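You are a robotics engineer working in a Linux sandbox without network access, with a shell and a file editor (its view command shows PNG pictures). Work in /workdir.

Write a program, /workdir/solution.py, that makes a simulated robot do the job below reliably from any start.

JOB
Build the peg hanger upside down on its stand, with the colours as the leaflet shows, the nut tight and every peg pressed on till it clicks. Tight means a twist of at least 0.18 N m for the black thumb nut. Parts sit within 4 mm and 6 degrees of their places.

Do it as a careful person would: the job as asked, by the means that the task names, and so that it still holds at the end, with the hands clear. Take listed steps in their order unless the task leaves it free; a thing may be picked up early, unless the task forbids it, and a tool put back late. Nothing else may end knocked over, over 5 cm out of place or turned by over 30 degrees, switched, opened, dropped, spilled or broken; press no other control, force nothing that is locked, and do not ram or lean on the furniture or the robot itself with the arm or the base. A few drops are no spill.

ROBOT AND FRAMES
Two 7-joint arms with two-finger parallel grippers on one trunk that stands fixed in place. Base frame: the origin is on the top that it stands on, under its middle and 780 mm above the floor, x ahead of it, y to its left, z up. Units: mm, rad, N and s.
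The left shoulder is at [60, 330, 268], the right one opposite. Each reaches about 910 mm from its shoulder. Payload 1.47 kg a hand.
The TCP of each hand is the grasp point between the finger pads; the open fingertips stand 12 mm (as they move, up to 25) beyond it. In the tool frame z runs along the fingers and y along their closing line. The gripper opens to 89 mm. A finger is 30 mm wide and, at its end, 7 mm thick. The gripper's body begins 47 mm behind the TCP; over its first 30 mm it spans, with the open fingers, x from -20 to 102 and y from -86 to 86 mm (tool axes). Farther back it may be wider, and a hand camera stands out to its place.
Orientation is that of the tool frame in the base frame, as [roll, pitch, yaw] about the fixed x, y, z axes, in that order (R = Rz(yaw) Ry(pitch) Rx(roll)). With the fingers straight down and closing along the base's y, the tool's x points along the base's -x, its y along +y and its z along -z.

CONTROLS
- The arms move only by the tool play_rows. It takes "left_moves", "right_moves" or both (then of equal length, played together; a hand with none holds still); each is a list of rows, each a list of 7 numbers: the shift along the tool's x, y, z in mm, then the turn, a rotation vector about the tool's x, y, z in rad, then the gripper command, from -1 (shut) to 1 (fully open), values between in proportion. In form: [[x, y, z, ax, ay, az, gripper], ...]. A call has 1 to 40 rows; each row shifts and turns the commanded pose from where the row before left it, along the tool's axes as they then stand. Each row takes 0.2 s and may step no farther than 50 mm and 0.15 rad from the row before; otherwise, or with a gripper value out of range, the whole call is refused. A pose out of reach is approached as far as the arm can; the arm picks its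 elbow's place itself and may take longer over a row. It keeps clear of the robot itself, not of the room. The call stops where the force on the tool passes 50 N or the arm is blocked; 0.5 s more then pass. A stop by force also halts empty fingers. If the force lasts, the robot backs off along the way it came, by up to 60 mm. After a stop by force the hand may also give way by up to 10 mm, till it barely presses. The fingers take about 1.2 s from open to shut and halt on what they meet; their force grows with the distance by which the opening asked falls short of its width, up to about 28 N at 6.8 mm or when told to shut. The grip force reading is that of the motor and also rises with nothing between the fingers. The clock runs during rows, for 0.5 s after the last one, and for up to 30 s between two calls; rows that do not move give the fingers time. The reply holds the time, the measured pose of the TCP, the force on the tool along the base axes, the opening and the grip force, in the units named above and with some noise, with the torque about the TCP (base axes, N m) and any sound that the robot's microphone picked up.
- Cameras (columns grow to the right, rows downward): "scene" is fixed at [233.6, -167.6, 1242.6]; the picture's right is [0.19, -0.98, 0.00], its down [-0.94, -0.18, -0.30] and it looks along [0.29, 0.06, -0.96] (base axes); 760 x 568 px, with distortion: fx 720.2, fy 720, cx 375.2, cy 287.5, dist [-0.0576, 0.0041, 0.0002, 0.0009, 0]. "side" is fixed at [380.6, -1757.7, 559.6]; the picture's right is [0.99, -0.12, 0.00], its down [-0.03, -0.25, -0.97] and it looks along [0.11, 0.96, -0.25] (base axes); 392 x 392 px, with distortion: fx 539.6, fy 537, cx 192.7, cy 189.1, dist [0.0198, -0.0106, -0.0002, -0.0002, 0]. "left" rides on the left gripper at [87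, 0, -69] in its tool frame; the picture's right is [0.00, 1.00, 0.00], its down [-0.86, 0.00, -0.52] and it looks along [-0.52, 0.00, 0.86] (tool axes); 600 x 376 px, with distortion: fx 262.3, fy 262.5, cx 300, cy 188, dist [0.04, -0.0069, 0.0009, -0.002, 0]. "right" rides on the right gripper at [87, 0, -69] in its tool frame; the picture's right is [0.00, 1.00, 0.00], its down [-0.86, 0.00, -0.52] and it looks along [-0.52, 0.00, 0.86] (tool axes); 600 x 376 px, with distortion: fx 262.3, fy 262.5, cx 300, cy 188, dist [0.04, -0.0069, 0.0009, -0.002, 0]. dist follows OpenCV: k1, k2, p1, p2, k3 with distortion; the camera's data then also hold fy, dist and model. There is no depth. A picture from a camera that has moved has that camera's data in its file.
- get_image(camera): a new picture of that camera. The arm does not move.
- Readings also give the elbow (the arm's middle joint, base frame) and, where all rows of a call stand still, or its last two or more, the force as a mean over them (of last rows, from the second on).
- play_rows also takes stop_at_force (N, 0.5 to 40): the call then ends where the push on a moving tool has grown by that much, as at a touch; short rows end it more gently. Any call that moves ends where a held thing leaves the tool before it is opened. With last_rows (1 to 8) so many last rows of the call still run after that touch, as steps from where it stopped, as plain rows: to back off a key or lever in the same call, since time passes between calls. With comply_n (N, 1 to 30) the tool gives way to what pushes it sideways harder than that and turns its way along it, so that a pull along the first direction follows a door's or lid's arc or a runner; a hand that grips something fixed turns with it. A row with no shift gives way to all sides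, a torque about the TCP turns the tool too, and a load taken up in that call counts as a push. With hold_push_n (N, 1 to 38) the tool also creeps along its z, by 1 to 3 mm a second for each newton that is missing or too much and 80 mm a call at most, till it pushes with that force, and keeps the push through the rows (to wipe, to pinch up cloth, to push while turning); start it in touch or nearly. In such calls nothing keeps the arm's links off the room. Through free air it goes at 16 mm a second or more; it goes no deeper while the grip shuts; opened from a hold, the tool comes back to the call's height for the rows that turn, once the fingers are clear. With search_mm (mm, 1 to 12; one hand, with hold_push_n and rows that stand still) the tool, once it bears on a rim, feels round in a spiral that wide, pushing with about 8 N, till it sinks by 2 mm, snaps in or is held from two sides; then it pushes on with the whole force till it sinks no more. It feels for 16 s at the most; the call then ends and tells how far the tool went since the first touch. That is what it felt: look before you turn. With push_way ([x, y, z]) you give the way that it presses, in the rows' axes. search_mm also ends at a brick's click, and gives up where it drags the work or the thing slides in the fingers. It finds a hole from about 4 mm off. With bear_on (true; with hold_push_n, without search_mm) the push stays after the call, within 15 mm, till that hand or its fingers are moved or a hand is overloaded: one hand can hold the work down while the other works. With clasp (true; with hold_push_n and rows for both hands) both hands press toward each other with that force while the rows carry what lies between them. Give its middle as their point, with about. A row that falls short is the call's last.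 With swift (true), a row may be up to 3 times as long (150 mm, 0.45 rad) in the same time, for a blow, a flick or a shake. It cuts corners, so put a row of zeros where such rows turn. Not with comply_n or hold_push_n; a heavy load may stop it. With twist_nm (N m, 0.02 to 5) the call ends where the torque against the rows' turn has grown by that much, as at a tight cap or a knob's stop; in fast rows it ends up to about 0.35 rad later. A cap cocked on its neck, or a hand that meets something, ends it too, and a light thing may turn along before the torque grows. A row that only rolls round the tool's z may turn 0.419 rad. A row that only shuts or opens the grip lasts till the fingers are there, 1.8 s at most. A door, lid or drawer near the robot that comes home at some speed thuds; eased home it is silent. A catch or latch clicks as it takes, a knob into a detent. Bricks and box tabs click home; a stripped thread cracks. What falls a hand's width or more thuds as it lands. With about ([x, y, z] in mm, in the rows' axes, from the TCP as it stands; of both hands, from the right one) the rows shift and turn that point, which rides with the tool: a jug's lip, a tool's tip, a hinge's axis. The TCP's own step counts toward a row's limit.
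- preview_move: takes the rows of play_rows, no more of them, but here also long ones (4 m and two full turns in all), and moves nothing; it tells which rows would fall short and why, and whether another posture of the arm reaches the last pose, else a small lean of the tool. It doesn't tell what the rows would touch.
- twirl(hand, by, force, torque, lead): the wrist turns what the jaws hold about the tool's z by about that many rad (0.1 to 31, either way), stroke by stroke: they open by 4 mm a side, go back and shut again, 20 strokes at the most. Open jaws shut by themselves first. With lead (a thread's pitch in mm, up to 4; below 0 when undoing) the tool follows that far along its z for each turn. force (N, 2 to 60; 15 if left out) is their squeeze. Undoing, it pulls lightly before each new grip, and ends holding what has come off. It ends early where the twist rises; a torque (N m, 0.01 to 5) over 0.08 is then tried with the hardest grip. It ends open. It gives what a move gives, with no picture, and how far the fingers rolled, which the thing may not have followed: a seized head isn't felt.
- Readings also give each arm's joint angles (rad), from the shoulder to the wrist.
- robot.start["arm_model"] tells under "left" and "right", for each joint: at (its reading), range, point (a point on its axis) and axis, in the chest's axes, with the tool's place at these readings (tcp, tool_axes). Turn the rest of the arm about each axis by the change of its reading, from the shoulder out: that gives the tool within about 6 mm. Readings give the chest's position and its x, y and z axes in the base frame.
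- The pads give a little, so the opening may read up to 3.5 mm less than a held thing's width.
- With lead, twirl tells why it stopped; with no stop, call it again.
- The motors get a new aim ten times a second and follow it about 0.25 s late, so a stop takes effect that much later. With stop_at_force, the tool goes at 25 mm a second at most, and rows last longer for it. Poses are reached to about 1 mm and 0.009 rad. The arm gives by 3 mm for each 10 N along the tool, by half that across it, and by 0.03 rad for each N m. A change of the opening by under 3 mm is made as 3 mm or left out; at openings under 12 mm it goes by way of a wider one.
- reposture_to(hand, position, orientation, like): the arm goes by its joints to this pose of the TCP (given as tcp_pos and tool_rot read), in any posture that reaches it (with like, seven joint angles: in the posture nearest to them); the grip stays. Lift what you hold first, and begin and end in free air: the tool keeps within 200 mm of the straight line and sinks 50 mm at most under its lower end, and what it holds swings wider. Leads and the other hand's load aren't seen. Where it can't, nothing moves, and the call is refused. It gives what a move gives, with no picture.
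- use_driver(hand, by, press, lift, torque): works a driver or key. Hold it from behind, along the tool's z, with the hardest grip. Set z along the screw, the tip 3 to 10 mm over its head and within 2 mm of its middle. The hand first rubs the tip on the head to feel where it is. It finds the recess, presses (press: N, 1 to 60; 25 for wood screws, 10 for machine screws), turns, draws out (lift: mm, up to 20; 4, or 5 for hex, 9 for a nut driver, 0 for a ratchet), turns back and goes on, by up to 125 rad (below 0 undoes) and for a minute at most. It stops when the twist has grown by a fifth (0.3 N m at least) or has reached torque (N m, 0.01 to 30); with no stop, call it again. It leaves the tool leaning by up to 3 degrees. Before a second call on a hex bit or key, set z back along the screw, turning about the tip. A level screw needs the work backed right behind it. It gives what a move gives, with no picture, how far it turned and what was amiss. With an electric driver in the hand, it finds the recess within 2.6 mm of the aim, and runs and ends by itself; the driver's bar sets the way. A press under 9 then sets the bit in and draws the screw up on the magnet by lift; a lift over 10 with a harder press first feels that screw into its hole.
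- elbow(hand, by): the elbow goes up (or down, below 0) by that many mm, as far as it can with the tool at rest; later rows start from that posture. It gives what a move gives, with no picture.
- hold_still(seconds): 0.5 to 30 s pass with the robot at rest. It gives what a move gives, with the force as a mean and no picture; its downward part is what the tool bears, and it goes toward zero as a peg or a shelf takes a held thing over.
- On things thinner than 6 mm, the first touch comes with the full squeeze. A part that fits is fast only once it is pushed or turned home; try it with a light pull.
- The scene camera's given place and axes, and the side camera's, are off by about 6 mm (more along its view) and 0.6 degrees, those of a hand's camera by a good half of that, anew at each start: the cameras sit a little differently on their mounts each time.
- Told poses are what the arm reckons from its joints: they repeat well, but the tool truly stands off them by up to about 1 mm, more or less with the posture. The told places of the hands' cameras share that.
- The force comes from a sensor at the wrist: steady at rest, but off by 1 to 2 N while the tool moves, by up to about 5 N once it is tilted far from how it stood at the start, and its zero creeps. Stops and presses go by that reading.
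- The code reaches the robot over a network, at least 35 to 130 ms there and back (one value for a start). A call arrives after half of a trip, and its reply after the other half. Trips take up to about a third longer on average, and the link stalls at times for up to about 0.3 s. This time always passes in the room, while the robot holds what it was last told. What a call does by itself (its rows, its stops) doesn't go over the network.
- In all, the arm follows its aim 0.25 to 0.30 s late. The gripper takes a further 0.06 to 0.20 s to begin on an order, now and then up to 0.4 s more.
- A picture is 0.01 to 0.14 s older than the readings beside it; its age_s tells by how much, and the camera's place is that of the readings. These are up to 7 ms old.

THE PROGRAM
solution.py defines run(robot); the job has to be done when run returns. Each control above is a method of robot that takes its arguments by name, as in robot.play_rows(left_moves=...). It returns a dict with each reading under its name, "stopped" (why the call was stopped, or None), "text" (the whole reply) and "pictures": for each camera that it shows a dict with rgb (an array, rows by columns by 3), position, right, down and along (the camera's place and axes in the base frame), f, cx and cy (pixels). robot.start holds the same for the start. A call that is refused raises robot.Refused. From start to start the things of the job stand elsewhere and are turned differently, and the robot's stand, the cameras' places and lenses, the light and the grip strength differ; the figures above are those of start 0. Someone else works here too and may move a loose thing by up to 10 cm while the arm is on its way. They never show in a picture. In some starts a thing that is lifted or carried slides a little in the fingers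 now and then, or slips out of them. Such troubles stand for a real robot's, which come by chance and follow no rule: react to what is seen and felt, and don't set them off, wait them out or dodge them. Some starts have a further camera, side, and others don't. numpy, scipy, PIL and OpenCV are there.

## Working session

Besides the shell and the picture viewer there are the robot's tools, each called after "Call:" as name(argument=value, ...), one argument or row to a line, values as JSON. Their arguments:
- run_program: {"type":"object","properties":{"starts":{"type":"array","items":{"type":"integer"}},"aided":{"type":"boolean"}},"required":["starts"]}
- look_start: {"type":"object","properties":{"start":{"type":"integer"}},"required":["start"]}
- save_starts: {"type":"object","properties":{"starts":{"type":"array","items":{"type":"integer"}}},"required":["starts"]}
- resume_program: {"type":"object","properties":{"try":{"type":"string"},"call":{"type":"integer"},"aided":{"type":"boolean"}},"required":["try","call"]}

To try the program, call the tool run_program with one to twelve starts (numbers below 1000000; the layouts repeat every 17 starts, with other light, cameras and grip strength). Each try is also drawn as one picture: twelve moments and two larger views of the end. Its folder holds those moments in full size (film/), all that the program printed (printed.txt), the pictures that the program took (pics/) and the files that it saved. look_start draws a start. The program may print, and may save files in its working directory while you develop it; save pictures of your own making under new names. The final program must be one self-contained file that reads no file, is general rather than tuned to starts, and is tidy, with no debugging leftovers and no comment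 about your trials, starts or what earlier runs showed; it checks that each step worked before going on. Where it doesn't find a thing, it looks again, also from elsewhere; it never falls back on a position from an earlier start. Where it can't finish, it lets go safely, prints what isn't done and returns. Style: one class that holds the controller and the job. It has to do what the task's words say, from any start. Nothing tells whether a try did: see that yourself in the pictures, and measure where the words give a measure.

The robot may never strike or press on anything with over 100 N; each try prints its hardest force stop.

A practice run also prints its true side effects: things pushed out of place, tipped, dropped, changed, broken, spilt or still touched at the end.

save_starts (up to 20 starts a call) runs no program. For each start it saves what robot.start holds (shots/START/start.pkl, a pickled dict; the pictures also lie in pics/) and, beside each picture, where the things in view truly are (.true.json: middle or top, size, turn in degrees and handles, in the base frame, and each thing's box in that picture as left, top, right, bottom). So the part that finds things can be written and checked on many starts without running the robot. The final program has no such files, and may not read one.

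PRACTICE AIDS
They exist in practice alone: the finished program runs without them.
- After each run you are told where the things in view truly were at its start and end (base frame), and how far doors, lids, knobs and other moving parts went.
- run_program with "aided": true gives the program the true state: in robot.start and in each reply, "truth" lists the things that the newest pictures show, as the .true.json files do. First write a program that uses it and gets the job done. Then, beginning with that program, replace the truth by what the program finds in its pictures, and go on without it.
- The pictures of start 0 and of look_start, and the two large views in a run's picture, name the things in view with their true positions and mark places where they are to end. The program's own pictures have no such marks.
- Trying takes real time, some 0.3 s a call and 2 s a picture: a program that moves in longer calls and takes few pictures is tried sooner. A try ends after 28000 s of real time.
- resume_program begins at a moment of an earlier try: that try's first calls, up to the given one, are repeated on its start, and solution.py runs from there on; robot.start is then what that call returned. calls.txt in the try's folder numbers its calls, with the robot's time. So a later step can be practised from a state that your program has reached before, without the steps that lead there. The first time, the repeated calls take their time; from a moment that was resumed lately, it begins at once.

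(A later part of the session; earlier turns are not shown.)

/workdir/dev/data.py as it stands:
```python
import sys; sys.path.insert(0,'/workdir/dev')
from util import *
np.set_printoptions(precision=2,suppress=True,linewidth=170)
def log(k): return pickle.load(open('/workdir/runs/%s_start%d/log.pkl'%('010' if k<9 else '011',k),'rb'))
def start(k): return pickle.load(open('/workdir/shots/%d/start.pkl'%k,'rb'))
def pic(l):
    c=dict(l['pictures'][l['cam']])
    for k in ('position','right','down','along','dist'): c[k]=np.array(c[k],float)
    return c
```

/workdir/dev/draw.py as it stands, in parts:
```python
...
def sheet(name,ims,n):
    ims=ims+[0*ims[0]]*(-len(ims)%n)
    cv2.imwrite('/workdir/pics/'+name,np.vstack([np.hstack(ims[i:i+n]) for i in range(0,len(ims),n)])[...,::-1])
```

```bash
cd /workdir/dev; cat clr.py elb.py kin.py rl.py sm.py mk.py det.py ed.py plan_test.py build.sh; ls ../ ; ls ../runs 2>/dev/null | tail -30
```

```text
from elb import *
def dist(P,blocks):
    c,a,h=solids(blocks);l=np.einsum('bij,pbj->pbi',a,P[:,None]-c)
    d=norm(np.maximum(abs(l)-h,0),axis=2);return d
def scan(run,lim=75):
    R=Run(run);m=R.start['arm_model']['right'];o=[]
    for c,(n,k,d) in enumerate(R.L,1):
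        if n=='get_image' or c<30: continue
        b=R.state(c);J,M=chain(m,d['right_joint angles'],np.array(R.start['chest position']))
        names=['stand']*5+['hub']*5+['leaf']*2+[p.name for p in b.built for _ in PARTS[p.name].blocks]
        t=np.linspace(0,1,15)[:,None];P=np.vstack([J[3]+t*(J[4]-J[3]),J[4]+t[::3]*(J[6]-J[4]),J[1]+t[::2]*(J[3]-J[1])])
        D=dist(P,b.fixed_blocks());i,j=np.unravel_index(D.argmin(),D.shape)
        b.reading=d
        if D.min()<lim: o.append((D.min(),c,i,names[j],b.tool[:3,3].round().tolist(),round(yaw_and_lean(b.tool)[1][1]/DEGREE),J[4].round().tolist(),round(d['right_joint angles'][6],1)))
    keep=[]
    for x in sorted(o):
        if all(abs(x[1]-y[1])>12 for y in keep): keep.append(x)
    return keep
if __name__=='__main__':
  for run in sys.argv[2:]:
    print(run)
    for x in scan(run,float(sys.argv[1]))[:4]: print('   %.0f'%x[0],*x[1:])
from rl import *
def chain(model,q,chest):
    P=np.array(model['point'],float);A=np.array(model['axis'],float);M=np.eye(4);o=[]
    for p,a,at,x in zip(P,A,model['at'],q):
        o.append(carry(M,p)+chest);M=M@frame(p)@frame(turn=a*(x-at))@frame(-p)
    return np.array(o),M
if __name__=='__main__':
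  for run in sys.argv[1:]:
    s,L,sn=load(run);m=s['arm_model']['right'];o=[]
    for c,(n,k,d) in enumerate(L,1):
        if n=='get_image': continue
        J,M=chain(m,d['right_joint angles'],np.array(s['chest position']))
        sh,el,wr=J[1],np.array(d['right_elbow']),J[5]
        ax=unit(wr-sh);up=unit(Z-ax*ax[2]);e=el-sh;e-=ax*(e@ax)
        o.append((c,np.degrees(np.arctan2(e@np.cross(ax,up),e@up)),el[2],wr[2]))
    o=np.array(o);print(run,'swivel/elbow z:',' '.join('%d:%.0f/%.0f'%(x[0],x[1],x[2]) for x in o[::28]),'| min z',o[o[:,2].argmin()])
import numpy as np, pickle
from scipy.spatial.transform import Rotation as Rot
class Arm:
    def __init__(s,m,chest):
        s.q0=np.array(m['at']);s.rng=np.array(m['range']);s.pt=np.array(m['point'])+chest
        s.ax=np.array(m['axis']);s.ax/=np.linalg.norm(s.ax,axis=1)[:,None]
        s.tcp=np.array(m['tcp'])+chest;s.R=np.array(m['tool_axes']).T
    def fk(s,q):
        R=np.eye(3);t=np.zeros(3);pts=[];axs=[]
        for i in range(7):
            pts.append(R@s.pt[i]+t);axs.append(R@s.ax[i])
            Ri=Rot.from_rotvec(s.ax[i]*(q[i]-s.q0[i])).as_matrix()
            t=t+R@(s.pt[i]-Ri@s.pt[i]);R=R@Ri
        return R@s.tcp+t,R@s.R,np.array(pts),np.array(axs)
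    def ik(s,p,R,q,n=100):
        q=np.array(q,float)
        for _ in range(n):
            p1,R1,pts,axs=s.fk(q)
            e=np.r_[(p-p1)/300,Rot.from_matrix(R@R1.T).as_rotvec()]
            if np.linalg.norm(e)<1e-4: break
            J=np.r_[np.cross(axs,p1-pts).T/300,axs.T]
            dq=J.T@np.linalg.solve(J@J.T+1e-3*np.eye(6),e)
            q=np.clip(q+dq*min(1,0.3/np.abs(dq).max()),s.rng[:,0],s.rng[:,1])
        return q,np.linalg.norm(e[:3])*300,np.linalg.norm(e[3:])
import pickle,glob,sys,numpy as np,cv2
np.set_printoptions(precision=2,suppress=True,linewidth=170)
def load(run):
    from fixglob import folder;d=folder(run);s,L,snaps=pickle.load(open(d+'/log.pkl','rb'));return s,[l for l in L if l[0]!='preview_move'],snaps
exec("".join(open("/workdir/dev/"+f).read() for f in ("a_head.py","b_see.py","c_move.py","d_job.py")))
from draw import crop,sheet
class Replay:
    def __init__(s,start): s.start=start
    def get_image(s,camera): return {'pictures':{camera:s.pic}}
    def preview_move(s,**k): return {'text':''}
class Run:
    def __init__(s,run):
        s.start,s.L,s.snaps=load(run);s.b=PegHangerBuilder(Replay(s.start))
        s.pics=[i for i,l in enumerate(s.L,1) if l[0]=='get_image']
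    def state(s,call):
        s.b.__dict__.update(pickle.loads(s.snaps[max([k for k in s.snaps if k<=call] or [min(s.snaps)])]));return s.b
    def view(s,call):
        n,k,d=s.L[call-1];p=dict(d['pictures'][k['camera']]);p['rgb']=cv2.imdecode(p['rgb'],1);s.b.robot.pic=p
        s.b.reading=next((l[2] for l in s.L[:call][::-1] if l[0]!='get_image'),s.start);return s.b.take_view(k['camera'])
    def truth(s,call,name): return [t for t in s.L[call-1][2].get('truth',[]) if name in t['name']]
"""sm.py RUN...: a compact account of each try"""
import sys,glob,re,os
for run in sys.argv[1:]:
  for d in glob.glob('/workdir/runs/%s'%run) or sorted(glob.glob('/workdir/runs/%s*'%run)):
    o=[];print('==',d.split('/')[-1],open(d+'/printed.txt').read().strip().replace('\n',' / ')[-400:]);st=False;sk=''
    for l in open(d+'/trace.txt'):
        l=l.strip()
        m=re.match(r'> (mount|tighten|put_aside|hunt|straighten|press_from_above)\S* ?(\w*).*call (\d+)',l)
        if m:
            if m[1] in('mount','tighten','straighten'): o.append('| %s@%s:'%(m[2] if m[1]=='mount' else m[1][:8],m[3]))
            else: o.append(m[1].upper()+'@'+m[3])
            if m[1]=='straighten': st=True;o.append(sk)
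        elif l.startswith('< straighten'): st=False;o.append(l.split()[3][0]+tr)
        elif l.startswith('skews'):
            sk=re.sub(r'\s+',' ',re.search(r'\[.*?\]',l)[0]);tr=' true'+' '.join(re.findall(r', (-?\d+)\)',l))+' h'+l.split()[-1]
            if st: o.append(sk)
        elif l.startswith('= plan'):
            m=re.search(r'grasp\(c(\d+) o(\d+) .* p(\S+) r',l)
            if not m or int(m[1])>25: o.append('g(c%s,p%s)'%(m[1],m[3]) if m else 'NOGRASP')
        elif l.startswith('< pick -> False'): o.append('PICKFAIL')
        elif l.startswith('= lower'): o.append('L%.0f'%float(l.split('-> ')[1].split()[0]))
        elif l.startswith('= feel_in'): o.append('f%.0f'%float(l.split('-> ')[1].split()[0]))
        elif l.startswith('= sits') and '-> False' in l:
            w='NOTSIT:'+re.match(r'= sits ([a-z]+)',l)[1]; o.append(w)
        elif l.startswith('= travel') and 'False' in l: o.append('TRAVELFAIL')
        elif re.match('= measure_(hub|built)',l) and '-> False' in l: o.append('no'+l.split()[1][8:])
        elif l.startswith('= measure_grip'):
            m=re.search(r'None (\S+) n(\d+) (\S+) n(\d+) slid (\[.*?\]).* d(\[.*?\])',l)
            if m:
                dd=[float(x) for x in m[6][1:-1].split()]; took=float(m[3])>float(m[1])+.15 and int(m[4])>int(m[2])+12
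                if took or max(map(abs,dd))>2.5: o.append('%s(%s/%s d%s)'%('SLID' if took else 'off',m[1],m[3],dd))
        elif 'heard' in l:
            m=re.search(r'F \[\S+ \S+ (\S+)\]',l); o.append(l.split('heard: ')[1].split(' | ')[0]+'%.0f'%float(m[1]))
        elif l.startswith('< press -> False'): o.append('NOCLICK')
        elif l.startswith('= bears_twist'): o.append('twist'+l.split()[3])
        if l.startswith('#') and 'stopped' in l and 'touch' not in l and 'torque' not in l and 'sank' not in l and 'snap' not in l: o.append('STOP[%s %s]'%(l.split()[0],l.split('stopped')[-1].split('):')[-1][:45]))
    print(' '.join(o))
"""mk.py RUN CALL [probe.py]: a dev build that resumes from the snapshot of RUN at CALL"""
import sys,glob,pickle,base64,subprocess
subprocess.run(['/workdir/dev/build.sh'])
s,L,snaps=pickle.load(open(__import__('fixglob').folder(sys.argv[1])+'/log.pkl','rb'))
print('snapshots',sorted(snaps));c=int(sys.argv[2]);c=max(k for k in snaps if k<=c)
src=open('/workdir/solution.py').read()
body=open(sys.argv[3]).read() if len(sys.argv)>3 else 'def probe(b): b.run()\n'
src=src.replace('    try: b.run()\n','    try: _restore(b); probe(b)\n').replace('b=_state[\'b\']=PegHangerBuilder(r)','b=_state[\'b\']=PegHangerBuilder.__new__(PegHangerBuilder); b.robot=r; r.n=%d'%int(sys.argv[2]))
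src+='''
def _restore(b):
    import base64
    b.__dict__.update(pickle.loads(base64.b64decode(%r)))
    b.reading={**b.reading,**{k:v for k,v in b.robot.start.items() if k!='pictures'}}; b.aim=b.tool
'''%base64.b64encode(pickle.dumps({k:({a:x for a,x in v.items() if a not in('pictures','truth')} if k=='reading' else v) for k,v in pickle.loads(snaps[c]).items()})).decode()+body
open('/workdir/solution.py','w').write(src)

n=int(sys.argv[2]);print('resume at call',[i for i,l in enumerate(L,1) if l[0]!='preview_move'][n-1])
import sys,glob,re
from fixglob import folder;d=folder(sys.argv[1]);a,b=int(sys.argv[2]),int(sys.argv[3]);c=0;last=''
for l in open(d+'/trace.txt'):
    l=l.strip();m=re.match(r'#(\d+)',l)
    if m: c=int(m[1]);prev=last;last=l
    if a<=c<=b and re.match(sys.argv[4] if len(sys.argv)>4 else r'= (measure_|lower|examine|plan|sits)',l):
        l=re.sub(r' pic \d+ \S+s$','',l).replace('measure_','').replace(' t0.0','')
        if l.startswith('= lower'): l+=' '+re.search(r'\[.*\] F \[.*?\]',last)[0]+' F0'+re.search(r'F (\[.*?\])',prev)[1]
        l=re.sub(r'^= (built|examine) \S+( \S+ \S+ y\S+\S*)? ',r'= \1 ',l)
        print(c,l[2:210])
def sub(f,a,b):
    s=open(f).read(); assert s.count(a)==1,(f,a,s.count(a)); open(f,'w').write(s.replace(a,b))
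def between(f,a,b,new):
    s=open(f).read(); i=s.index(a); j=s.index(b,i) if b else len(s); open(f,'w').write(s[:i]+new+s[j:])
from off import *
class R(Fake):
    def preview_move(s,**k): return {'text':''}
def show(g,p):
    if g is None: return 'NONE'
    t=p.pose@inverse(g.grip);y,l=yaw_and_lean(t);return 'y%.0f p%.0f o%.0f x%.0f z%.0f'%(y/DEGREE,l[1]/DEGREE,g.opening,inverse(g.grip)[0,3],t[2,3])
for k in eval(sys.argv[1]):
    b,V,T,g,ok=setup(k);b.find_leaflet(V[:11]);b.robot.preview_move=lambda **k:{'text':''}
    for n in PARTS: b.find(n,V[:-3] if n not in PEG_COLOURS else V[:4]+V[-3:])
    arms=[SimpleNamespace(name='arm',pose=b.hub@o) for o in ARM_SEATS]
    t0=time.time();o=[]
    for p in b.loose:
        if p.name in PEG_COLOURS and k: continue
        ob=b.obstacles(but=p)
        g,c=cheapest(list(b.grasps(p)),lambda g:b.grasp_strain(p,g,ob))
        ob=ob+b.blocks_of(arms)
        g2,c2=cheapest(list(b.grasps(p)),lambda g:b.grasp_strain(p,g,ob))
        if c2>20 or k==0: o.append('   %s %s c%.0f %s | with arms c%.0f %s'%(p.name,carry(inverse(b.board),p.pose[:3,3]).round(),c,show(g,p),c2,show(g2,p)))
    print(k,len(b.loose),'%.1fs'%(time.time()-t0));print('\n'.join(o))
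#!/bin/bash
cd /workdir/dev; cat a_head.py b_see.py c_move.py d_job.py > ../solution.py
[ "$1" = final ] || cat z_debug.py >> ../solution.py
python -m py_compile ../solution.py && wc -l ../solution.py
__pycache__
dev
pics
runs
shots
solution.py
start0
011_start15
011_start16
011_start9
012_start13
013_start8
014_start8
015_start8
016_start8
017_start0
017_start8
018_start8
019_start3
019_start7
019_start8
020_start7
021_start1
021_start14
021_start3
021_start4
021_start6
021_start9
022_start8
023_start0
023_start10
023_start2
023_start3
023_start4
023_start5
023_start6
023_start9
```

```bash
cd /workdir; ls runs/023_start3 runs/023_start0 | head -40; cd dev; python sm.py 023_start3 023_start0; cat off.py | head -40
```

```text
runs/023_start0:
calls.txt
film
film.png
log.pkl
pics
printed.txt
solution.py
trace.txt

runs/023_start3:
calls.txt
film
film.png
log.pkl
pics
printed.txt
solution.py
trace.txt
== 023_start3 The yellow part slipped out of the fingers. / The yellow part slipped out of the fingers. / Not done, because the yellow part could not be picked up. Not mounted: 2 x yellow, 4 x blue. The nut is tight. / calls 502 pics 120 time 1130.8 cpu 100
g(c90,p-0) PUT_ASIDE@39 SLID(0.72/0.97 d[1.0, 0.2, 1.0]) L-0 | arm@50: SLID(0.42/0.60 d[0.3, 1.2, -0.5]) L2 | arm@75: L4 f5 | arm@101: L2 | arm@126: nohub L-0 | disc@151: L-1 | nut@175: L5 f7 | straight@200: [-0.5 0.3 0.2 -0.8] T true-3 -2 -2 -3 h[0.0] | tighten@200: twistTrue | red@230: L3 snap17 | yellow@257: L1 snap22 | yellow@287: STOP[#297  the held thing left the tool; the commanded ] PICKFAIL HUNT@297 thud-0 STOP[#312  the held thing left the tool; the commanded ] TRAVELFAIL HUNT@312 L2 snap24 | yellow@346: PICKFAIL PICKFAIL nobuilt L5 f43 NOCLICK NOTSIT:arm NOTSIT:arm NOTSIT:arm NOTSIT:arm NOTSIT:disc NOTSIT:nut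 NOTSIT:red NOTSIT:yellow NOTSIT:yellow NOTSIT:yellow PICKFAIL HUNT@399 NOGRASP PICKFAIL NOGRASP PICKFAIL HUNT@411 PICKFAIL NOGRASP NOGRASP PICKFAIL HUNT@416 PICKFAIL PICKFAIL NOGRASP nobuilt L-6 NOCLICK NOTSIT:arm NOTSIT:arm NOTSIT:arm NOTSIT:arm NOTSIT:disc NOTSIT:nut NOTSIT:red NOTSIT:yellow NOTSIT:yellow NOTSIT:yellow PICKFAIL HUNT@453 NOGRASP PICKFAIL NOGRASP NOGRASP PICKFAIL HUNT@473 NOGRASP PICKFAIL HUNT@482 PICKFAIL HUNT@487 PICKFAIL HUNT@492 PICKFAIL PICKFAIL
== 023_start0 The peg hanger is built. / calls 623 pics 113 time 1368.5 cpu 55
PUT_ASIDE@38 L-0 | arm@49: L-0 | arm@74: L4 f5 | arm@100: L-1 | arm@125: nohub L-0 | disc@150: L3 f4 | nut@175: PICKFAIL TRAVELFAIL TRAVELFAIL TRAVELFAIL L5 f6 | straight@212: [ 1.8 1.6 -0.4 0.2] [ 0.6 1.6 -0.2 0.2] [ 0.6 0.1 -0.2 0.2] T true-2 -2 -2 -2 h[1.0] | tighten@238: twistTrue | red@268: L1 snap22 | yellow@296: L0 snap19 | yellow@325: L6 f6 snap26 | yellow@355: L0 snap30 | yellow@386: L1 snap23 | blue@416: L1 snap23 | blue@446: L1 snap18 NOTSIT:blue | blue@475: L0 snap30 NOTSIT:blue | blue@506: L1 snap22 NOTSIT:blue | straight@537: [ 0.1 -0.4 0.9 1.4] NOTSIT:blue [-0.9 -1.4 -0.2 0.2] NOTSIT:blue [-0.1 0.1 0.7 1.1] NOTSIT:blue [-1. -0.7 -0.2 0. ] NOTSIT:blue [ 0.4 -0. 0.6 0.9] NOTSIT:blue [-0.6 -1.1 -0.4 -0.3] NOTSIT:blue [ 0.2 -0.3 0.4 0.6] T true0 -1 0 0 h[0.0]
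from data import *
import time,sys
exec("".join(open("/workdir/dev/"+f).read() for f in ("a_head.py","b_see.py","c_move.py","d_job.py")))
class Fake:
    def __init__(s,k): s.start=start(k)
    def get_image(s,camera): return {'pictures':{camera:s.pic}}
def views(b,L):
    o=[]
    for l in L:
        b.robot.pic=l['pictures'][l['cam']];o.append(b.take_view(l['cam']))
    return o
def setup(k):
    L=log(k);b=PegHangerBuilder(Fake(k));g=b.guess_stands(views(b,L[:1]))
    V=views(b,[L[4]]+[l for l in L if l['cam']=='right'])[1:]
    b.stand=g[0];ok=b.calibrate(V[1:10]);b.needed.update(red=1,yellow=4,blue=4)
    T=list({(t['name'],tuple(t['centre'])):t for l in L for t in l['truth']}.values())
    return b,V,T,g,ok
if __name__=='__main__':
  for k in eval(sys.argv[1]):
    t0=time.time();b,V,T,g,ok=setup(k);S=V[:11]
    print(k,[(x[:2,3].round().tolist(),round(heading(x[:,0])/DEGREE)) for x in g],ok,b.stand[:3,3],'hub %.2f'%(heading(b.hub[:,0])/DEGREE),end=' ')
    lf=b.find_leaflet(S);rel=inverse(b.board)@b.leaflet if lf else np.eye(4)
    print('leaf',rel[:3,3].round(),Rotation.from_matrix(rel[:3,:3]).as_euler('xyz',degrees=True).round(1),b.read_leaflet(S) if lf else None,'%.1fs'%(time.time()-t0))
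    for n in PARTS:
        b.find(n,S);tt=[t for t in T if n+' ' in t['name']+' '];o=[]
        for p in b.loose:
            if p.name!=n: continue
            c=carry(p.pose,[0,0,10 if n=='arm' else PARTS[n].height/2]);t=min(tt,key=lambda t:norm(t['centre']-c))
            e=norm(t['centre']-c);dy=wrap(heading(p.pose[:,0])/DEGREE-t['yaw'],360 if n=='arm' else 180) if n not in('nut','disc') else 0
            tl=np.arccos(p.pose[2,2])/DEGREE
            o.append(('%.2f'%p.score)+('!!e%.0f,y%.0f,t%.0f/%s'%(e,dy,tl,t["tilt"]) if e>2.5 or abs(dy)>(2 if n=='arm' else 7) or abs(tl-t['tilt'])>3 else ''))
        print('  ',n,*o,'MISSING' if len(o)<{'arm':4,'yellow':4,'blue':4}.get(n,1) else '',end='')
    print('  %.1fs'%(time.time()-t0))
```

View /workdir/start0/pics/000_scene.png

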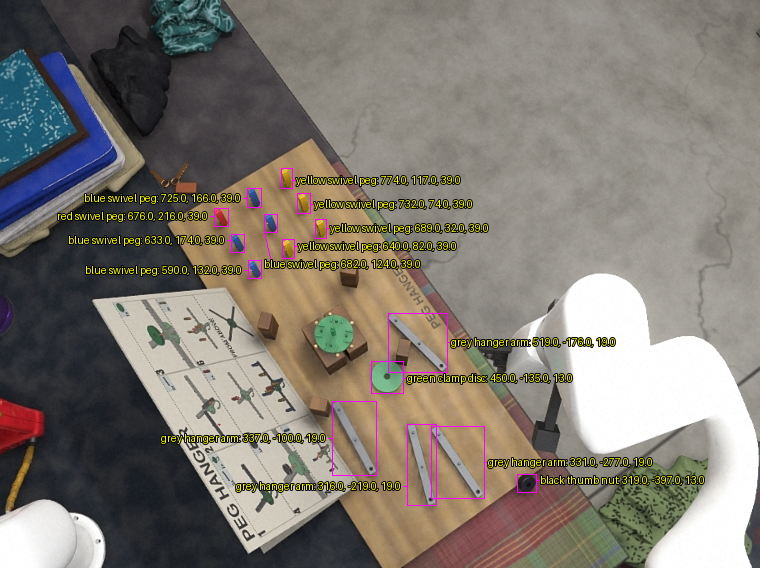

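```bash
cd /workdir; ls pics | tr '\n' ' '; cat dev/leaf.py; cat dev/data.py; cat dev/draw.py
```

```text
a1.png a2.png a3.png a4.png a5.png b1.png b2.png c1.png c2.png c2_a.png c2_b.png c2_c.png c2_d.png c2_e.png c2_f.png c2_g.png c2_h.png c2_i.png c2_j.png c2_k.png c2_l.png c3.png c3_a.png c3_b.png c3_c.png c3_d.png c3_e.png c4_a.png c4_b.png c4_c.png c4_d.png c5_a.png m0.png m1.png m2.png m3.png m4.png z.png from off import *
b,V,T,g,ok=setup(9);b.find_leaflet(V[:11])
x,y=np.meshgrid(np.arange(-215,215,0.3),np.arange(300,-3,-0.3))
P=carry(b.leaflet,np.dstack([x,y,0*x]))
L=pickle.load(open('../runs/008_start9/log.pkl','rb'))+pickle.load(open('../runs/009_start9/log.pkl','rb'))
V2=views(b,L)
best=np.zeros(x.shape);out=np.zeros(x.shape+(3,),np.float32)
for v in V+V2[3:4]+V2[27:29]+V2[41:42]:
    seen=b.in_sight(v,P.reshape(-1,3),list(carry(b.stand,STAND))).reshape(x.shape)
    c=b.camera(v);loc=(P-c[:3,3])@c[:3,:3]
    w=seen*abs(unit(P-c[:3,3])@b.leaflet[:3,2])/np.maximum(loc[...,2],1)**2
    im=b.sample(v.rgb,b.project(v,P));m=w>best;out[m]=im[m];best[m]=w[m]
cv2.imwrite('../pics/c3_b.png',out[...,::-1])
import sys; sys.path.insert(0,'/workdir/dev')
from util import *
np.set_printoptions(precision=2,suppress=True,linewidth=170)
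def log(k): return pickle.load(open('/workdir/runs/%s_start%d/log.pkl'%('010' if k<9 else '011',k),'rb'))
def start(k): return pickle.load(open('/workdir/shots/%d/start.pkl'%k,'rb'))
def pic(l):
    c=dict(l['pictures'][l['cam']])
    for k in ('position','right','down','along','dist'): c[k]=np.array(c[k],float)
    return c
import cv2,numpy as np
def crop(b,v,pose,outlines,carry,size=45,zoom=4,at=None,blocks=()):
    c=b.project(v,carry(pose,[at if at is not None else np.vstack([s for s,_ in outlines]).mean(0)]))[0]
    M=np.float32([[zoom,0,(size-c[0])*zoom],[0,zoom,(size-c[1])*zoom]])
    im=cv2.warpAffine(np.uint8(np.clip(255*(v.rgb/255)**0.75,0,255)),M,(2*size*zoom,)*2,flags=cv2.INTER_CUBIC)
    for s,_ in outlines:
        l=b.outline(v,pose,s,blocks)
        if l:
            for p in l[1]: cv2.circle(im,tuple(int(round(x)) for x in M@[*p,1]),1,(255,0,255),-1)
    return im
def sheet(name,ims,n):
    ims=ims+[0*ims[0]]*(-len(ims)%n)
    cv2.imwrite('/workdir/pics/'+name,np.vstack([np.hstack(ims[i:i+n]) for i in range(0,len(ims),n)])[...,::-1])
```

View /workdir/pics/c3_b.png

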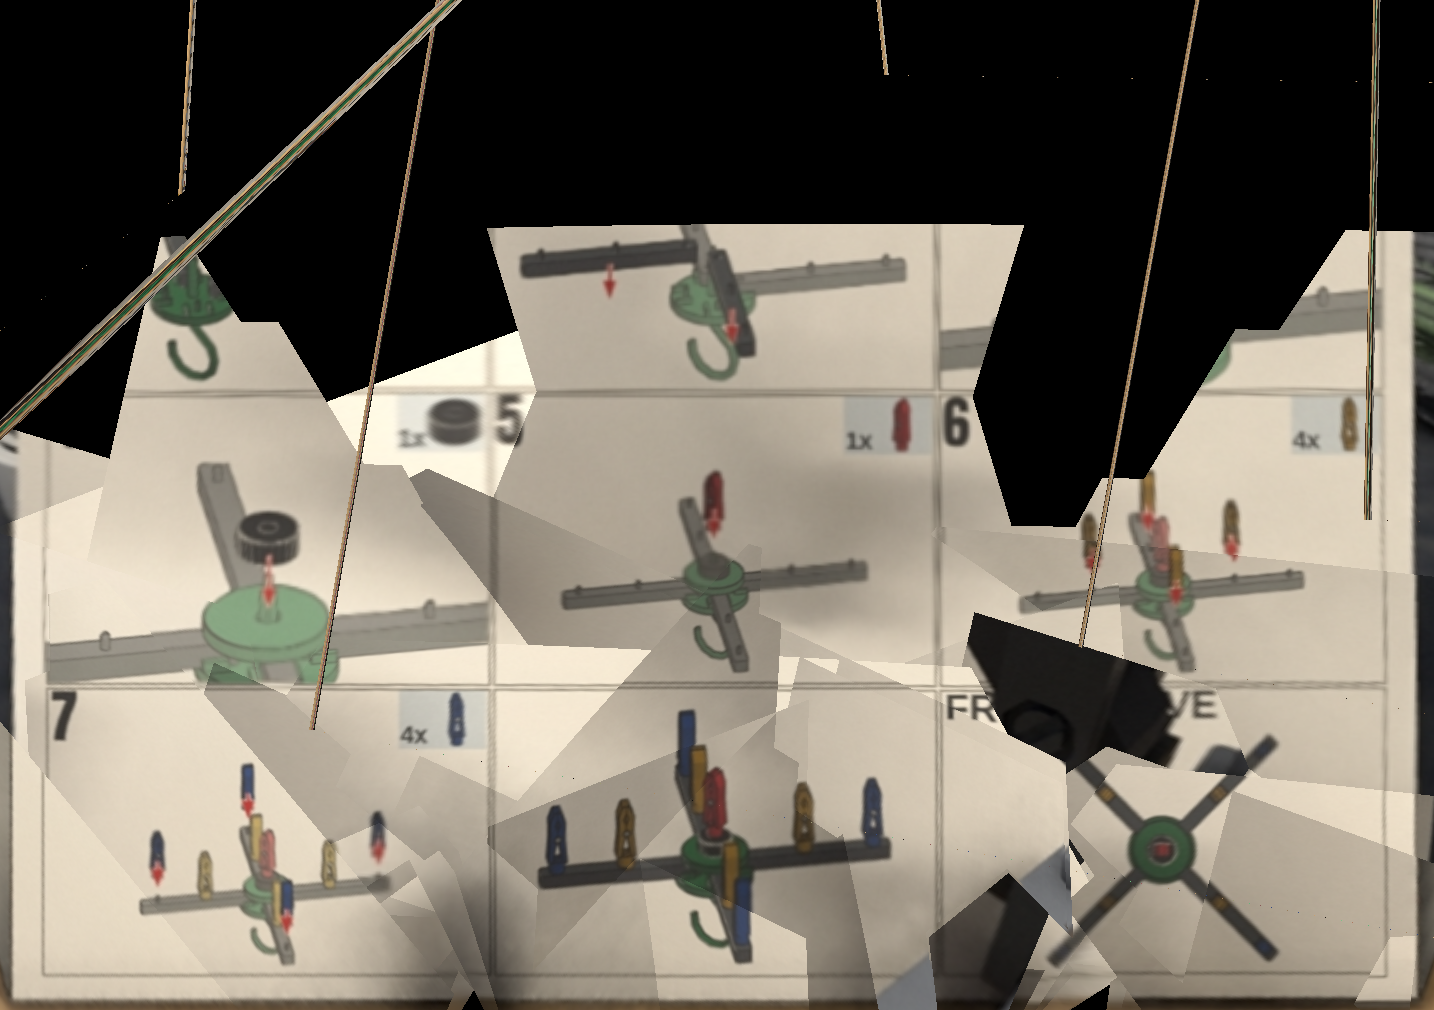

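```bash
cd /workdir/dev; grep -l "slipped" ../runs/*/printed.txt; grep -h "leant" ../runs/*/trace.txt | cut -c1-260; sed -n '/> mount yellow call 287/,/> mount yellow call 346/p' ../runs/023_start3/trace.txt | grep -v "^ *#.* play_ .*j7 [-0-9.]* $" | cut -c1-330 | head -60
```

```text
../runs/021_start14/printed.txt
../runs/023_start3/printed.txt
     #351 play_ t819 [758.3, 99.4, 79.5] F [-0.3, 1.2, -0.2] w 25.7 j7 -1.15 the right forearm leant on something, up to 7 N
     #352 play_ t821 [769.0, 115.5, 80.4] F [-0.1, 1.0, -0.1] w 25.7 j7 -1.09 the right forearm leant on something, up to 31 N | hardest press of base, trunk or arm so far: 31 N
     #353 play_ t823 [729.9, 71.8, 90.5] F [-0.3, 0.8, 0.0] w 25.7 j7 -1.28 the right forearm leant on something, up to 32 N | hardest press of base, trunk or arm so far: 31 N
     #359 play_ t830 [754.7, 99.8, 80.9] F [-0.3, 1.0, 0.1] w 25.7 j7 -1.20 the right forearm leant on something, up to 9 N | hardest press of base, trunk or arm so far: 31 N
     #360 play_ t833 [764.6, 114.3, 78.2] F [-0.2, 1.0, -0.5] w 25.7 j7 -1.10 the right forearm leant on something, up to 30 N | hardest press of base, trunk or arm so far: 31 N
     #361 play_ t834 [728.5, 68.8, 91.9] F [0.1, 0.8, -0.1] w 25.7 j7 -1.31 the right forearm leant on something, up to 30 N | hardest press of base, trunk or arm so far: 31 N
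     #368 play_ t844 [763.3, 108.2, 63.6] F [-0.1, 0.8, 0.0] w 25.7 j7 -1.11 the right forearm leant on something, up to 9 N | hardest press of base, trunk or arm so far: 31 N
> mount yellow call 287
 > fetch yellow [24] call 287
  > pick yellowP(689.0 31.9 8.3 y44.0 t0.0)s0.98 [24] call 287
   = plan yellowP(689.0 31.9 8.3 y44.0 t0.0)s0.98 -> grasp(c10 o26 T(-4.8 0.0 59.2 y0.0 p20 r0))  pic 60 0.0s
   = travel T(669.6 13.1 128.6 y44.0 p20 r0) -> True  pic 60 0.0s
   = examine yellow -> yellowP(689.8 32.7 8.3 y44.1 t0.0)s1.06 TRUE [689.0, 32.0, 39.0] y45.0 t0 d[-0.8 -0.7  0.7] pic 61 0.0s
     #297 play_ t727 [674.2, 18.1, 125.9] F [-0.4, 1.0, 0.0] w 0.0 j7 -0.65 stopped in row 4 (right hand): the held thing left the tool; the commanded pose is now the measured one
  < pick -> False  pic 62 0.1s
  > hunt yellow T(674.2 18.1 125.9 y43.9 p20 r0) call 297
   = travel T(612.0 54.7 209.1 y44.6 p25 r-0) -> True  pic 62 0.0s
   = find yellow -> None yellowP(773.1 116.1 8.3 y40.3 t0.0)s1.06 TRUE [774.0, 117.0, 39.0] y45.0 t0 d[0.9 0.9 0.7] yellowP(730.3 74.1 8.3 y38.4 t0.0)s1.02 TRUE [732.0, 74.0, 39.0] y45.0 t0 d[ 1.7 -0.1  0.7] pic 63 1.6s
   = travel T(730.8 59.5 152.1 y44.6 p35 r-0) -> True  pic 63 0.0s
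   = find yellow -> None yellowP(773.5 116.0 8.3 y45.0 t0.0)s1.06 TRUE [774.0, 117.0, 39.0] y45.0 t0 d[0.5 1.  0.7] yellowP(731.0 74.1 8.2 y42.3 t0.0)s1.00 TRUE [732.0, 74.0, 39.0] y45.0 t0 d[ 1.  -0.1  0.8] yellowP(684.3 29.6 14.3 y-45.4 t90.0)s0.77 TRUE [663.0, 8.0, 16.0] y-135.0 t91 d[ 0.1 -0.5  1.7] pic 64 2.1s
  < hunt -> None  pic 64 3.8s
  > pick yellowP(731.0 74.1 8.2 y42.3 t0.0)s1.00 [24] call 301
   = plan yellowP(731.0 74.1 8.2 y42.3 t0.0)s1.00 -> grasp(c17 o26 T(-7.9 -0.0 57.7 y0.0 p34 r0))  pic 64 0.0s
   = travel T(698.3 44.4 119.8 y42.3 p34 r0) -> True  pic 64 0.0s
   = examine yellow -> yellowP(731.4 74.1 8.3 y44.5 t0.0)s1.06 TRUE [732.0, 74.0, 39.0] y45.0 t0 d[ 0.6 -0.1  0.7] pic 65 0.0s
  < pick -> True  pic 66 0.1s
 < fetch -> None  pic 66 4.2s
 > insert [24] call 311
    #312 play_ t752 [678.9, 39.9, 290.1] F [-0.2, 1.2, -0.3] w 0.0 j7 -0.63 heard: thud | stopped in row 6 (right hand): the held thing left the tool; the commanded pose is now the measured one
  = travel T(374.3 -35.4 226.0 y-0.7 p34 r0) -> False  pic 66 0.0s
 < insert -> None  pic 66 0.0s
 > fetch yellow [24] call 312
  > hunt yellow T(678.9 39.9 290.1 y40.9 p34 r0) call 312
   = travel T(612.0 54.7 209.1 y44.6 p25 r-0) -> True  pic 66 0.0s
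   = find yellow -> None yellowP(773.3 115.8 8.3 y40.2 t0.0)s1.06 TRUE [774.0, 117.0, 39.0] y45.0 t0 d[0.7 1.2 0.7] yellowP(706.5 53.0 8.3 y46.7 t0.0)s0.98 TRUE [707.0, 53.0, 39.0] y45.0 t0 d[ 0.5 -0.   0.7] pic 67 1.7s
   = travel T(730.8 59.5 152.1 y44.6 p35 r-0) -> True  pic 67 0.0s
   = find yellow -> None yellowP(773.7 115.8 8.2 y45.1 t0.0)s1.06 TRUE [774.0, 117.0, 39.0] y45.0 t0 d[0.3 1.2 0.8] yellowP(707.2 53.1 8.2 y43.2 t0.0)s1.02 TRUE [707.0, 53.0, 39.0] y45.0 t0 d[-0.2 -0.1  0.8] yellowP(672.9 18.8 14.3 y-44.7 t90.0)s0.68 TRUE [663.0, 8.0, 16.0] y-135.0 t91 d[11.2 10.5  1.7] pic 68 2.2s
  < hunt -> None  pic 68 4.0s
  > pick yellowP(707.2 53.1 8.2 y43.2 t0.0)s1.02 [24] call 316
   = plan yellowP(707.2 53.1 8.2 y43.2 t0.0)s1.02 -> grasp(c14 o26 T(-6.6 -0.0 58.4 y0.0 p28 r-0))  pic 68 0.0s
   = travel T(680.1 27.7 124.0 y43.2 p28 r0) -> True  pic 68 0.0s
   = examine yellow -> yellowP(707.0 52.6 8.3 y45.1 t0.0)s1.06 TRUE [707.0, 53.0, 39.0] y45.0 t0 d[0.  0.4 0.7] pic 69 0.0s
  < pick -> True  pic 70 0.1s
 < fetch -> None  pic 70 4.2s
 > insert [24] call 326
  = travel T(379.7 -35.5 229.9 y-0.7 p28 r-0) -> True  pic 70 0.0s
  = measure_grip . -> None 0.62 n8 1.00 n13 slid [-0.9  0.   0.2] now P(387.2 -36.9 171.4 y-0.5 t0.1)TRUE [387.0, -37.0, 201.0] y-1.0 t0 d[-0.1 -0.1 -0.4] pic 71 0.0s
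  = measure_built armP(410.2 -35.9 88.6 y179.4 t0.0)s1.01 -> True fit(P(410.2 -35.9 88.6 y179.4 t0.0) 1.00 n67)TRUE [410.0, -36.0, 99.0] y180.0 t0 d[-0.2 -0.1  0.4] pic 71 0.0s
    #334 play_ t790 [408.2, -35.2, 161.2] F [-0.3, 1.0, 0.6] w 12.1 j7 1.53 stopped in row 8 (right hand): touch
  = lower P(415.2 -36.0 100.6 y-0.6 t0.0) -> 2.26  pic 71 0.0s
 < insert -> seatP(415.2 -36.0 100.6 y-0.6 t0.0)  pic 71 0.1s
 > press call 334
    #338 play_ t795 [408.4, -34.9, 159.8] F [-1.2, -1.0, 23.7] w 12.1 j7 1.55 heard: snap
 < press -> True  pic 71 0.0s
 = release -> yellowP(415.2 -35.8 102.1 y-0.5 t0.2)s1.02  pic 71 0.0s
 > inspect call 342
  = travel T(507.2 -54.2 219.0 y-45.4 p0 r-0) -> True  pic 71 0.0s
  = travel T(514.3 -27.7 219.0 y44.6 p0 r-0) -> True  pic 72 0.0s
  = measure_hanger [. .] -> None fit(P(490.1 -37.0 88.8 y89.2 t0.0) 0.92 n667) pic 73 0.1s
  = sits armP(493.9 41.8 88.8 y86.9 t0.0)s1.00 -> True fit(P(493.9 41.9 88.7 y86.9 t0.1) 0.87 n132)TRUE [494.0, 42.0, 99.0] y87.0 t0 d[0.1 0.2 0.2] pic 73 0.1s
  = sits armP(409.8 -35.2 88.8 y178.1 t0.0)s1.01 -> True fit(P(409.8 -35.2 88.5 y178.1 t0.2) 0.82 n58)TRUE [410.0, -35.0, 99.0] y178.0 t0 d[0.2 0.2 0.2] pic 73 0.1s
  = sits armP(487.5 -117.3 88.8 y-92.0 t0.0)s1.03 -> True fit(P(487.4 -117.4 88.4 y-92.2 t0.3) 0.97 n220)TRUE [488.0, -118.0, 99.0] y-92.0 t0 d[ 0.5 -0.7  0.2] pic 73 0.1s
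  = sits armP(568.5 -41.0 88.6 y-2.1 t0.0)s0.97 -> True fit(P(568.5 -41.0 88.3 y-2.1 t0.1) 0.95 n265)TRUE [569.0, -41.0, 99.0] y-2.0 t0 d[0.5 0.  0.4] pic 73 0.1s
  = sits discP(490.4 -38.1 100.7 y-150.6 t0.0)s0.77 -> True fit(P(490.2 -38.1 100.1 y-150.6 t0.1) 0.66 n61)TRUE [490.0, -38.0, 105.0] y67.0 t0 d[-0.4  0.1  0.3] pic 73 0.0s
  = sits nutP(489.8 -37.8 108.8 y44.3 t0.0)s1.02 -> True fit(P(489.7 -37.8 108.3 y44.3 t0.0) 0.93 n28)TRUE [490.0, -38.0, 115.0] y-98.0 t0 d[ 0.2 -0.2 -0.3] pic 73 0.0s
  = sits redP(489.8 -37.8 123.7 y43.9 t0.0)s1.02 -> True fit(P(489.9 -37.8 122.8 y43.8 t0.1) 0.93 n92)TRUE [490.0, -38.0, 154.0] y44.0 t0 d[ 0.2 -0.2  0.3] pic 73 0.0s
  = sits yellowP(493.7 37.0 100.8 y87.6 t0.0)s0.92 -> True fit(P(493.7 37.0 100.7 y87.6 t0.0) 0.91 n82)TRUE [494.0, 37.0, 131.0] y87.0 t0 d[0.3 0.  0.2] pic 73 0.0s
```

```bash
cd /workdir/dev; python - <<'E'
from data import *
s=start(0)
for h in ('left','right'):
    m=s['arm_model'][h];print(h)
    for k in ('at','range','point','axis'): print(' ',k,np.round(m[k],2).tolist())
for k in range(17):
    s=start(k);print(k,s['left_tcp_pos'],np.round(s['left_tool_rot'],2),'j',np.round(s['left_joint angles'],1),'|',s['right_tcp_pos'],round(s['right_tool_rot'][2],2),s['chest position'][2],s['arm_model']['left']['point'][0], 'side' in s['pictures'])
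E
```

```text
left
  at [-0.62, -0.26, -0.09, 1.9, -0.02, 1.5, 2.43]
  range [[-3.05, 3.05], [-2.02, 2.06], [-3.05, 3.05], [-0.05, 3.16], [-3.05, 3.05], [-1.66, 3.11], [-3.05, 3.05]]
  point [[60.0, 330.0, 0.0], [60.0, 330.0, 0.0], [-0.1, 286.7, 283.5], [38.2, 320.1, 296.7], [300.4, 547.8, 348.6], [300.4, 547.8, 348.6], [358.0, 597.4, 251.7]]
  axis [[0.0, 0.0, -1.0], [-0.58, 0.81, 0.0], [0.21, 0.15, -0.97], [-0.65, 0.76, -0.02], [-0.76, -0.65, 0.07], [-0.65, 0.76, 0.0], [0.0, -0.0, 1.0]]
right
  at [1.32, -0.7, -0.88, 1.94, -0.52, 1.68, -2.62]
  range [[-3.05, 3.05], [-2.02, 2.06], [-3.05, 3.05], [-0.05, 3.16], [-3.05, 3.05], [-1.66, 3.11], [-3.05, 3.05]]
  point [[60.0, -330.0, 0.0], [60.0, -330.0, 0.0], [13.0, -513.3, 223.7], [58.4, -498.4, 245.5], [367.2, -366.9, 348.6], [367.2, -366.9, 348.6], [433.4, -329.3, 251.7]]
  axis [[0.0, 0.0, 1.0], [-0.97, 0.25, 0.0], [-0.16, -0.63, 0.76], [-0.48, 0.73, 0.5], [0.86, 0.49, 0.11], [-0.5, 0.87, -0.0], [0.0, -0.0, -1.0]]
0 [358.0, 597.3, 369.8] [-3.14  0.    3.14] j [-0.6 -0.3 -0.1  1.9 -0.   1.5  2.4] | [433.6, -329.4, 369.9] -3.14 268.1 [60.0, 330.0, 0.0] True
1 [357.7, 158.8, 379.6] [ 3.14  0.   -3.14] j [ 0.8 -0.4 -0.2  2.  -0.1  1.6 -2.5] | [433.9, -330.2, 357.2] 3.14 268.1 [60.0, 330.0, 0.0] True
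2 [369.9, 129.6, 379.8] [-3.14  0.   -3.14] j [ 1.1 -0.4 -0.4  2.  -0.2  1.6 -2.4] | [327.1, -329.9, 356.6] -3.14 267.9 [60.0, 330.0, 0.0] True
3 [349.3, 177.8, 346.6] [-3.14  0.    3.14] j [ 1.  -0.6 -0.4  2.2 -0.2  1.5 -2.4] | [433.4, -330.0, 346.3] 3.14 267.9 [60.0, 330.0, 0.0] True
4 [348.2, 178.5, 350.5] [ 3.14  0.   -3.14] j [ 1.3 -0.6 -0.6  2.2 -0.3  1.6 -2.3] | [434.1, -330.1, 356.8] 3.14 267.9 [60.0, 330.0, 0.0] True
5 [365.6, 588.9, 345.0] [-3.14  0.    3.14] j [-0.7 -0.3 -0.   2.  -0.   1.4  2.4] | [433.3, -330.8, 344.9] 3.14 268.0 [60.0, 330.0, 0.0] True
6 [364.3, 143.2, 313.1] [3.14 0.   3.14] j [ 0.9 -0.4 -0.3  2.2 -0.1  1.4 -2.5] | [434.2, -329.8, 357.2] -3.14 268.1 [60.0, 330.0, 0.0] True
7 [371.0, 582.4, 311.4] [3.14 0.   3.14] j [-0.8 -0.3  0.1  2.1  0.   1.3  2.4] | [433.8, -330.3, 357.3] 3.14 268.0 [60.0, 330.0, 0.0] True
8 [375.9, 576.5, 372.8] [3.14 0.   3.14] j [-0.8 -0.3  0.1  1.9  0.   1.5  2.5] | [327.1, -330.1, 357.0] 3.14 267.9 [60.0, 330.0, 0.0] True
9 [374.5, 115.4, 376.3] [-3.14 -0.   -3.14] j [ 0.9 -0.3 -0.3  1.9 -0.1  1.5 -2.5] | [433.2, -329.6, 376.0] -3.14 268.1 [60.0, 330.0, 0.0] True
10 [367.8, 586.4, 368.3] [ 3.14  0.   -3.14] j [-0.7 -0.3  0.   1.9  0.   1.5  2.4] | [337.8, -618.3, 356.4] 3.14 268.1 [60.0, 330.0, 0.0] True
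11 [362.0, 149.3, 403.9] [-3.14  0.   -3.14] j [ 0.9 -0.4 -0.3  1.9 -0.1  1.6 -2.5] | [433.7, -330.0, 357.1] -3.14 267.9 [60.0, 330.0, 0.0] True
12 [371.2, 582.3, 381.7] [3.14 0.   3.14] j [-0.7 -0.2  0.   1.9  0.   1.5  2.4] | [327.3, -330.1, 356.7] 3.14 267.9 [60.0, 330.0, 0.0] True
13 [382.1, 568.5, 338.2] [3.14 0.   3.14] j [-0.9 -0.3  0.2  2.   0.1  1.4  2.4] | [549.6, -330.2, 338.0] 3.14 268.0 [60.0, 330.0, 0.0] True
14 [352.2, 171.0, 394.0] [-3.14  0.   -3.14] j [ 1.2 -0.5 -0.5  2.  -0.2  1.6 -2.4] | [550.0, -330.1, 357.4] -3.14 268.0 [60.0, 330.0, 0.0] True
15 [371.4, 581.6, 337.5] [-3.14  0.    3.14] j [-0.7 -0.3  0.   2.   0.   1.4  2.5] | [433.6, -329.9, 338.2] -3.14 268.0 [60.0, 330.0, 0.0] True
16 [380.9, 569.9, 323.6] [-3.14 -0.   -3.14] j [-0.8 -0.3  0.2  2.   0.   1.4  2.5] | [550.1, -329.5, 324.4] -3.14 268.0 [60.0, 330.0, 0.0] True
```

```bash
cd /workdir/dev; python - <<'E'
from data import *
ims=[cv2.resize(np.asarray(start(k)['pictures']['side']['rgb'],np.uint8),(392,392)) for k in range(17) if 'side' in start(k)['pictures']]
from draw import sheet
print(len(ims));sheet('c6_a.png',ims[:8],4)
E
```

```text
17
```

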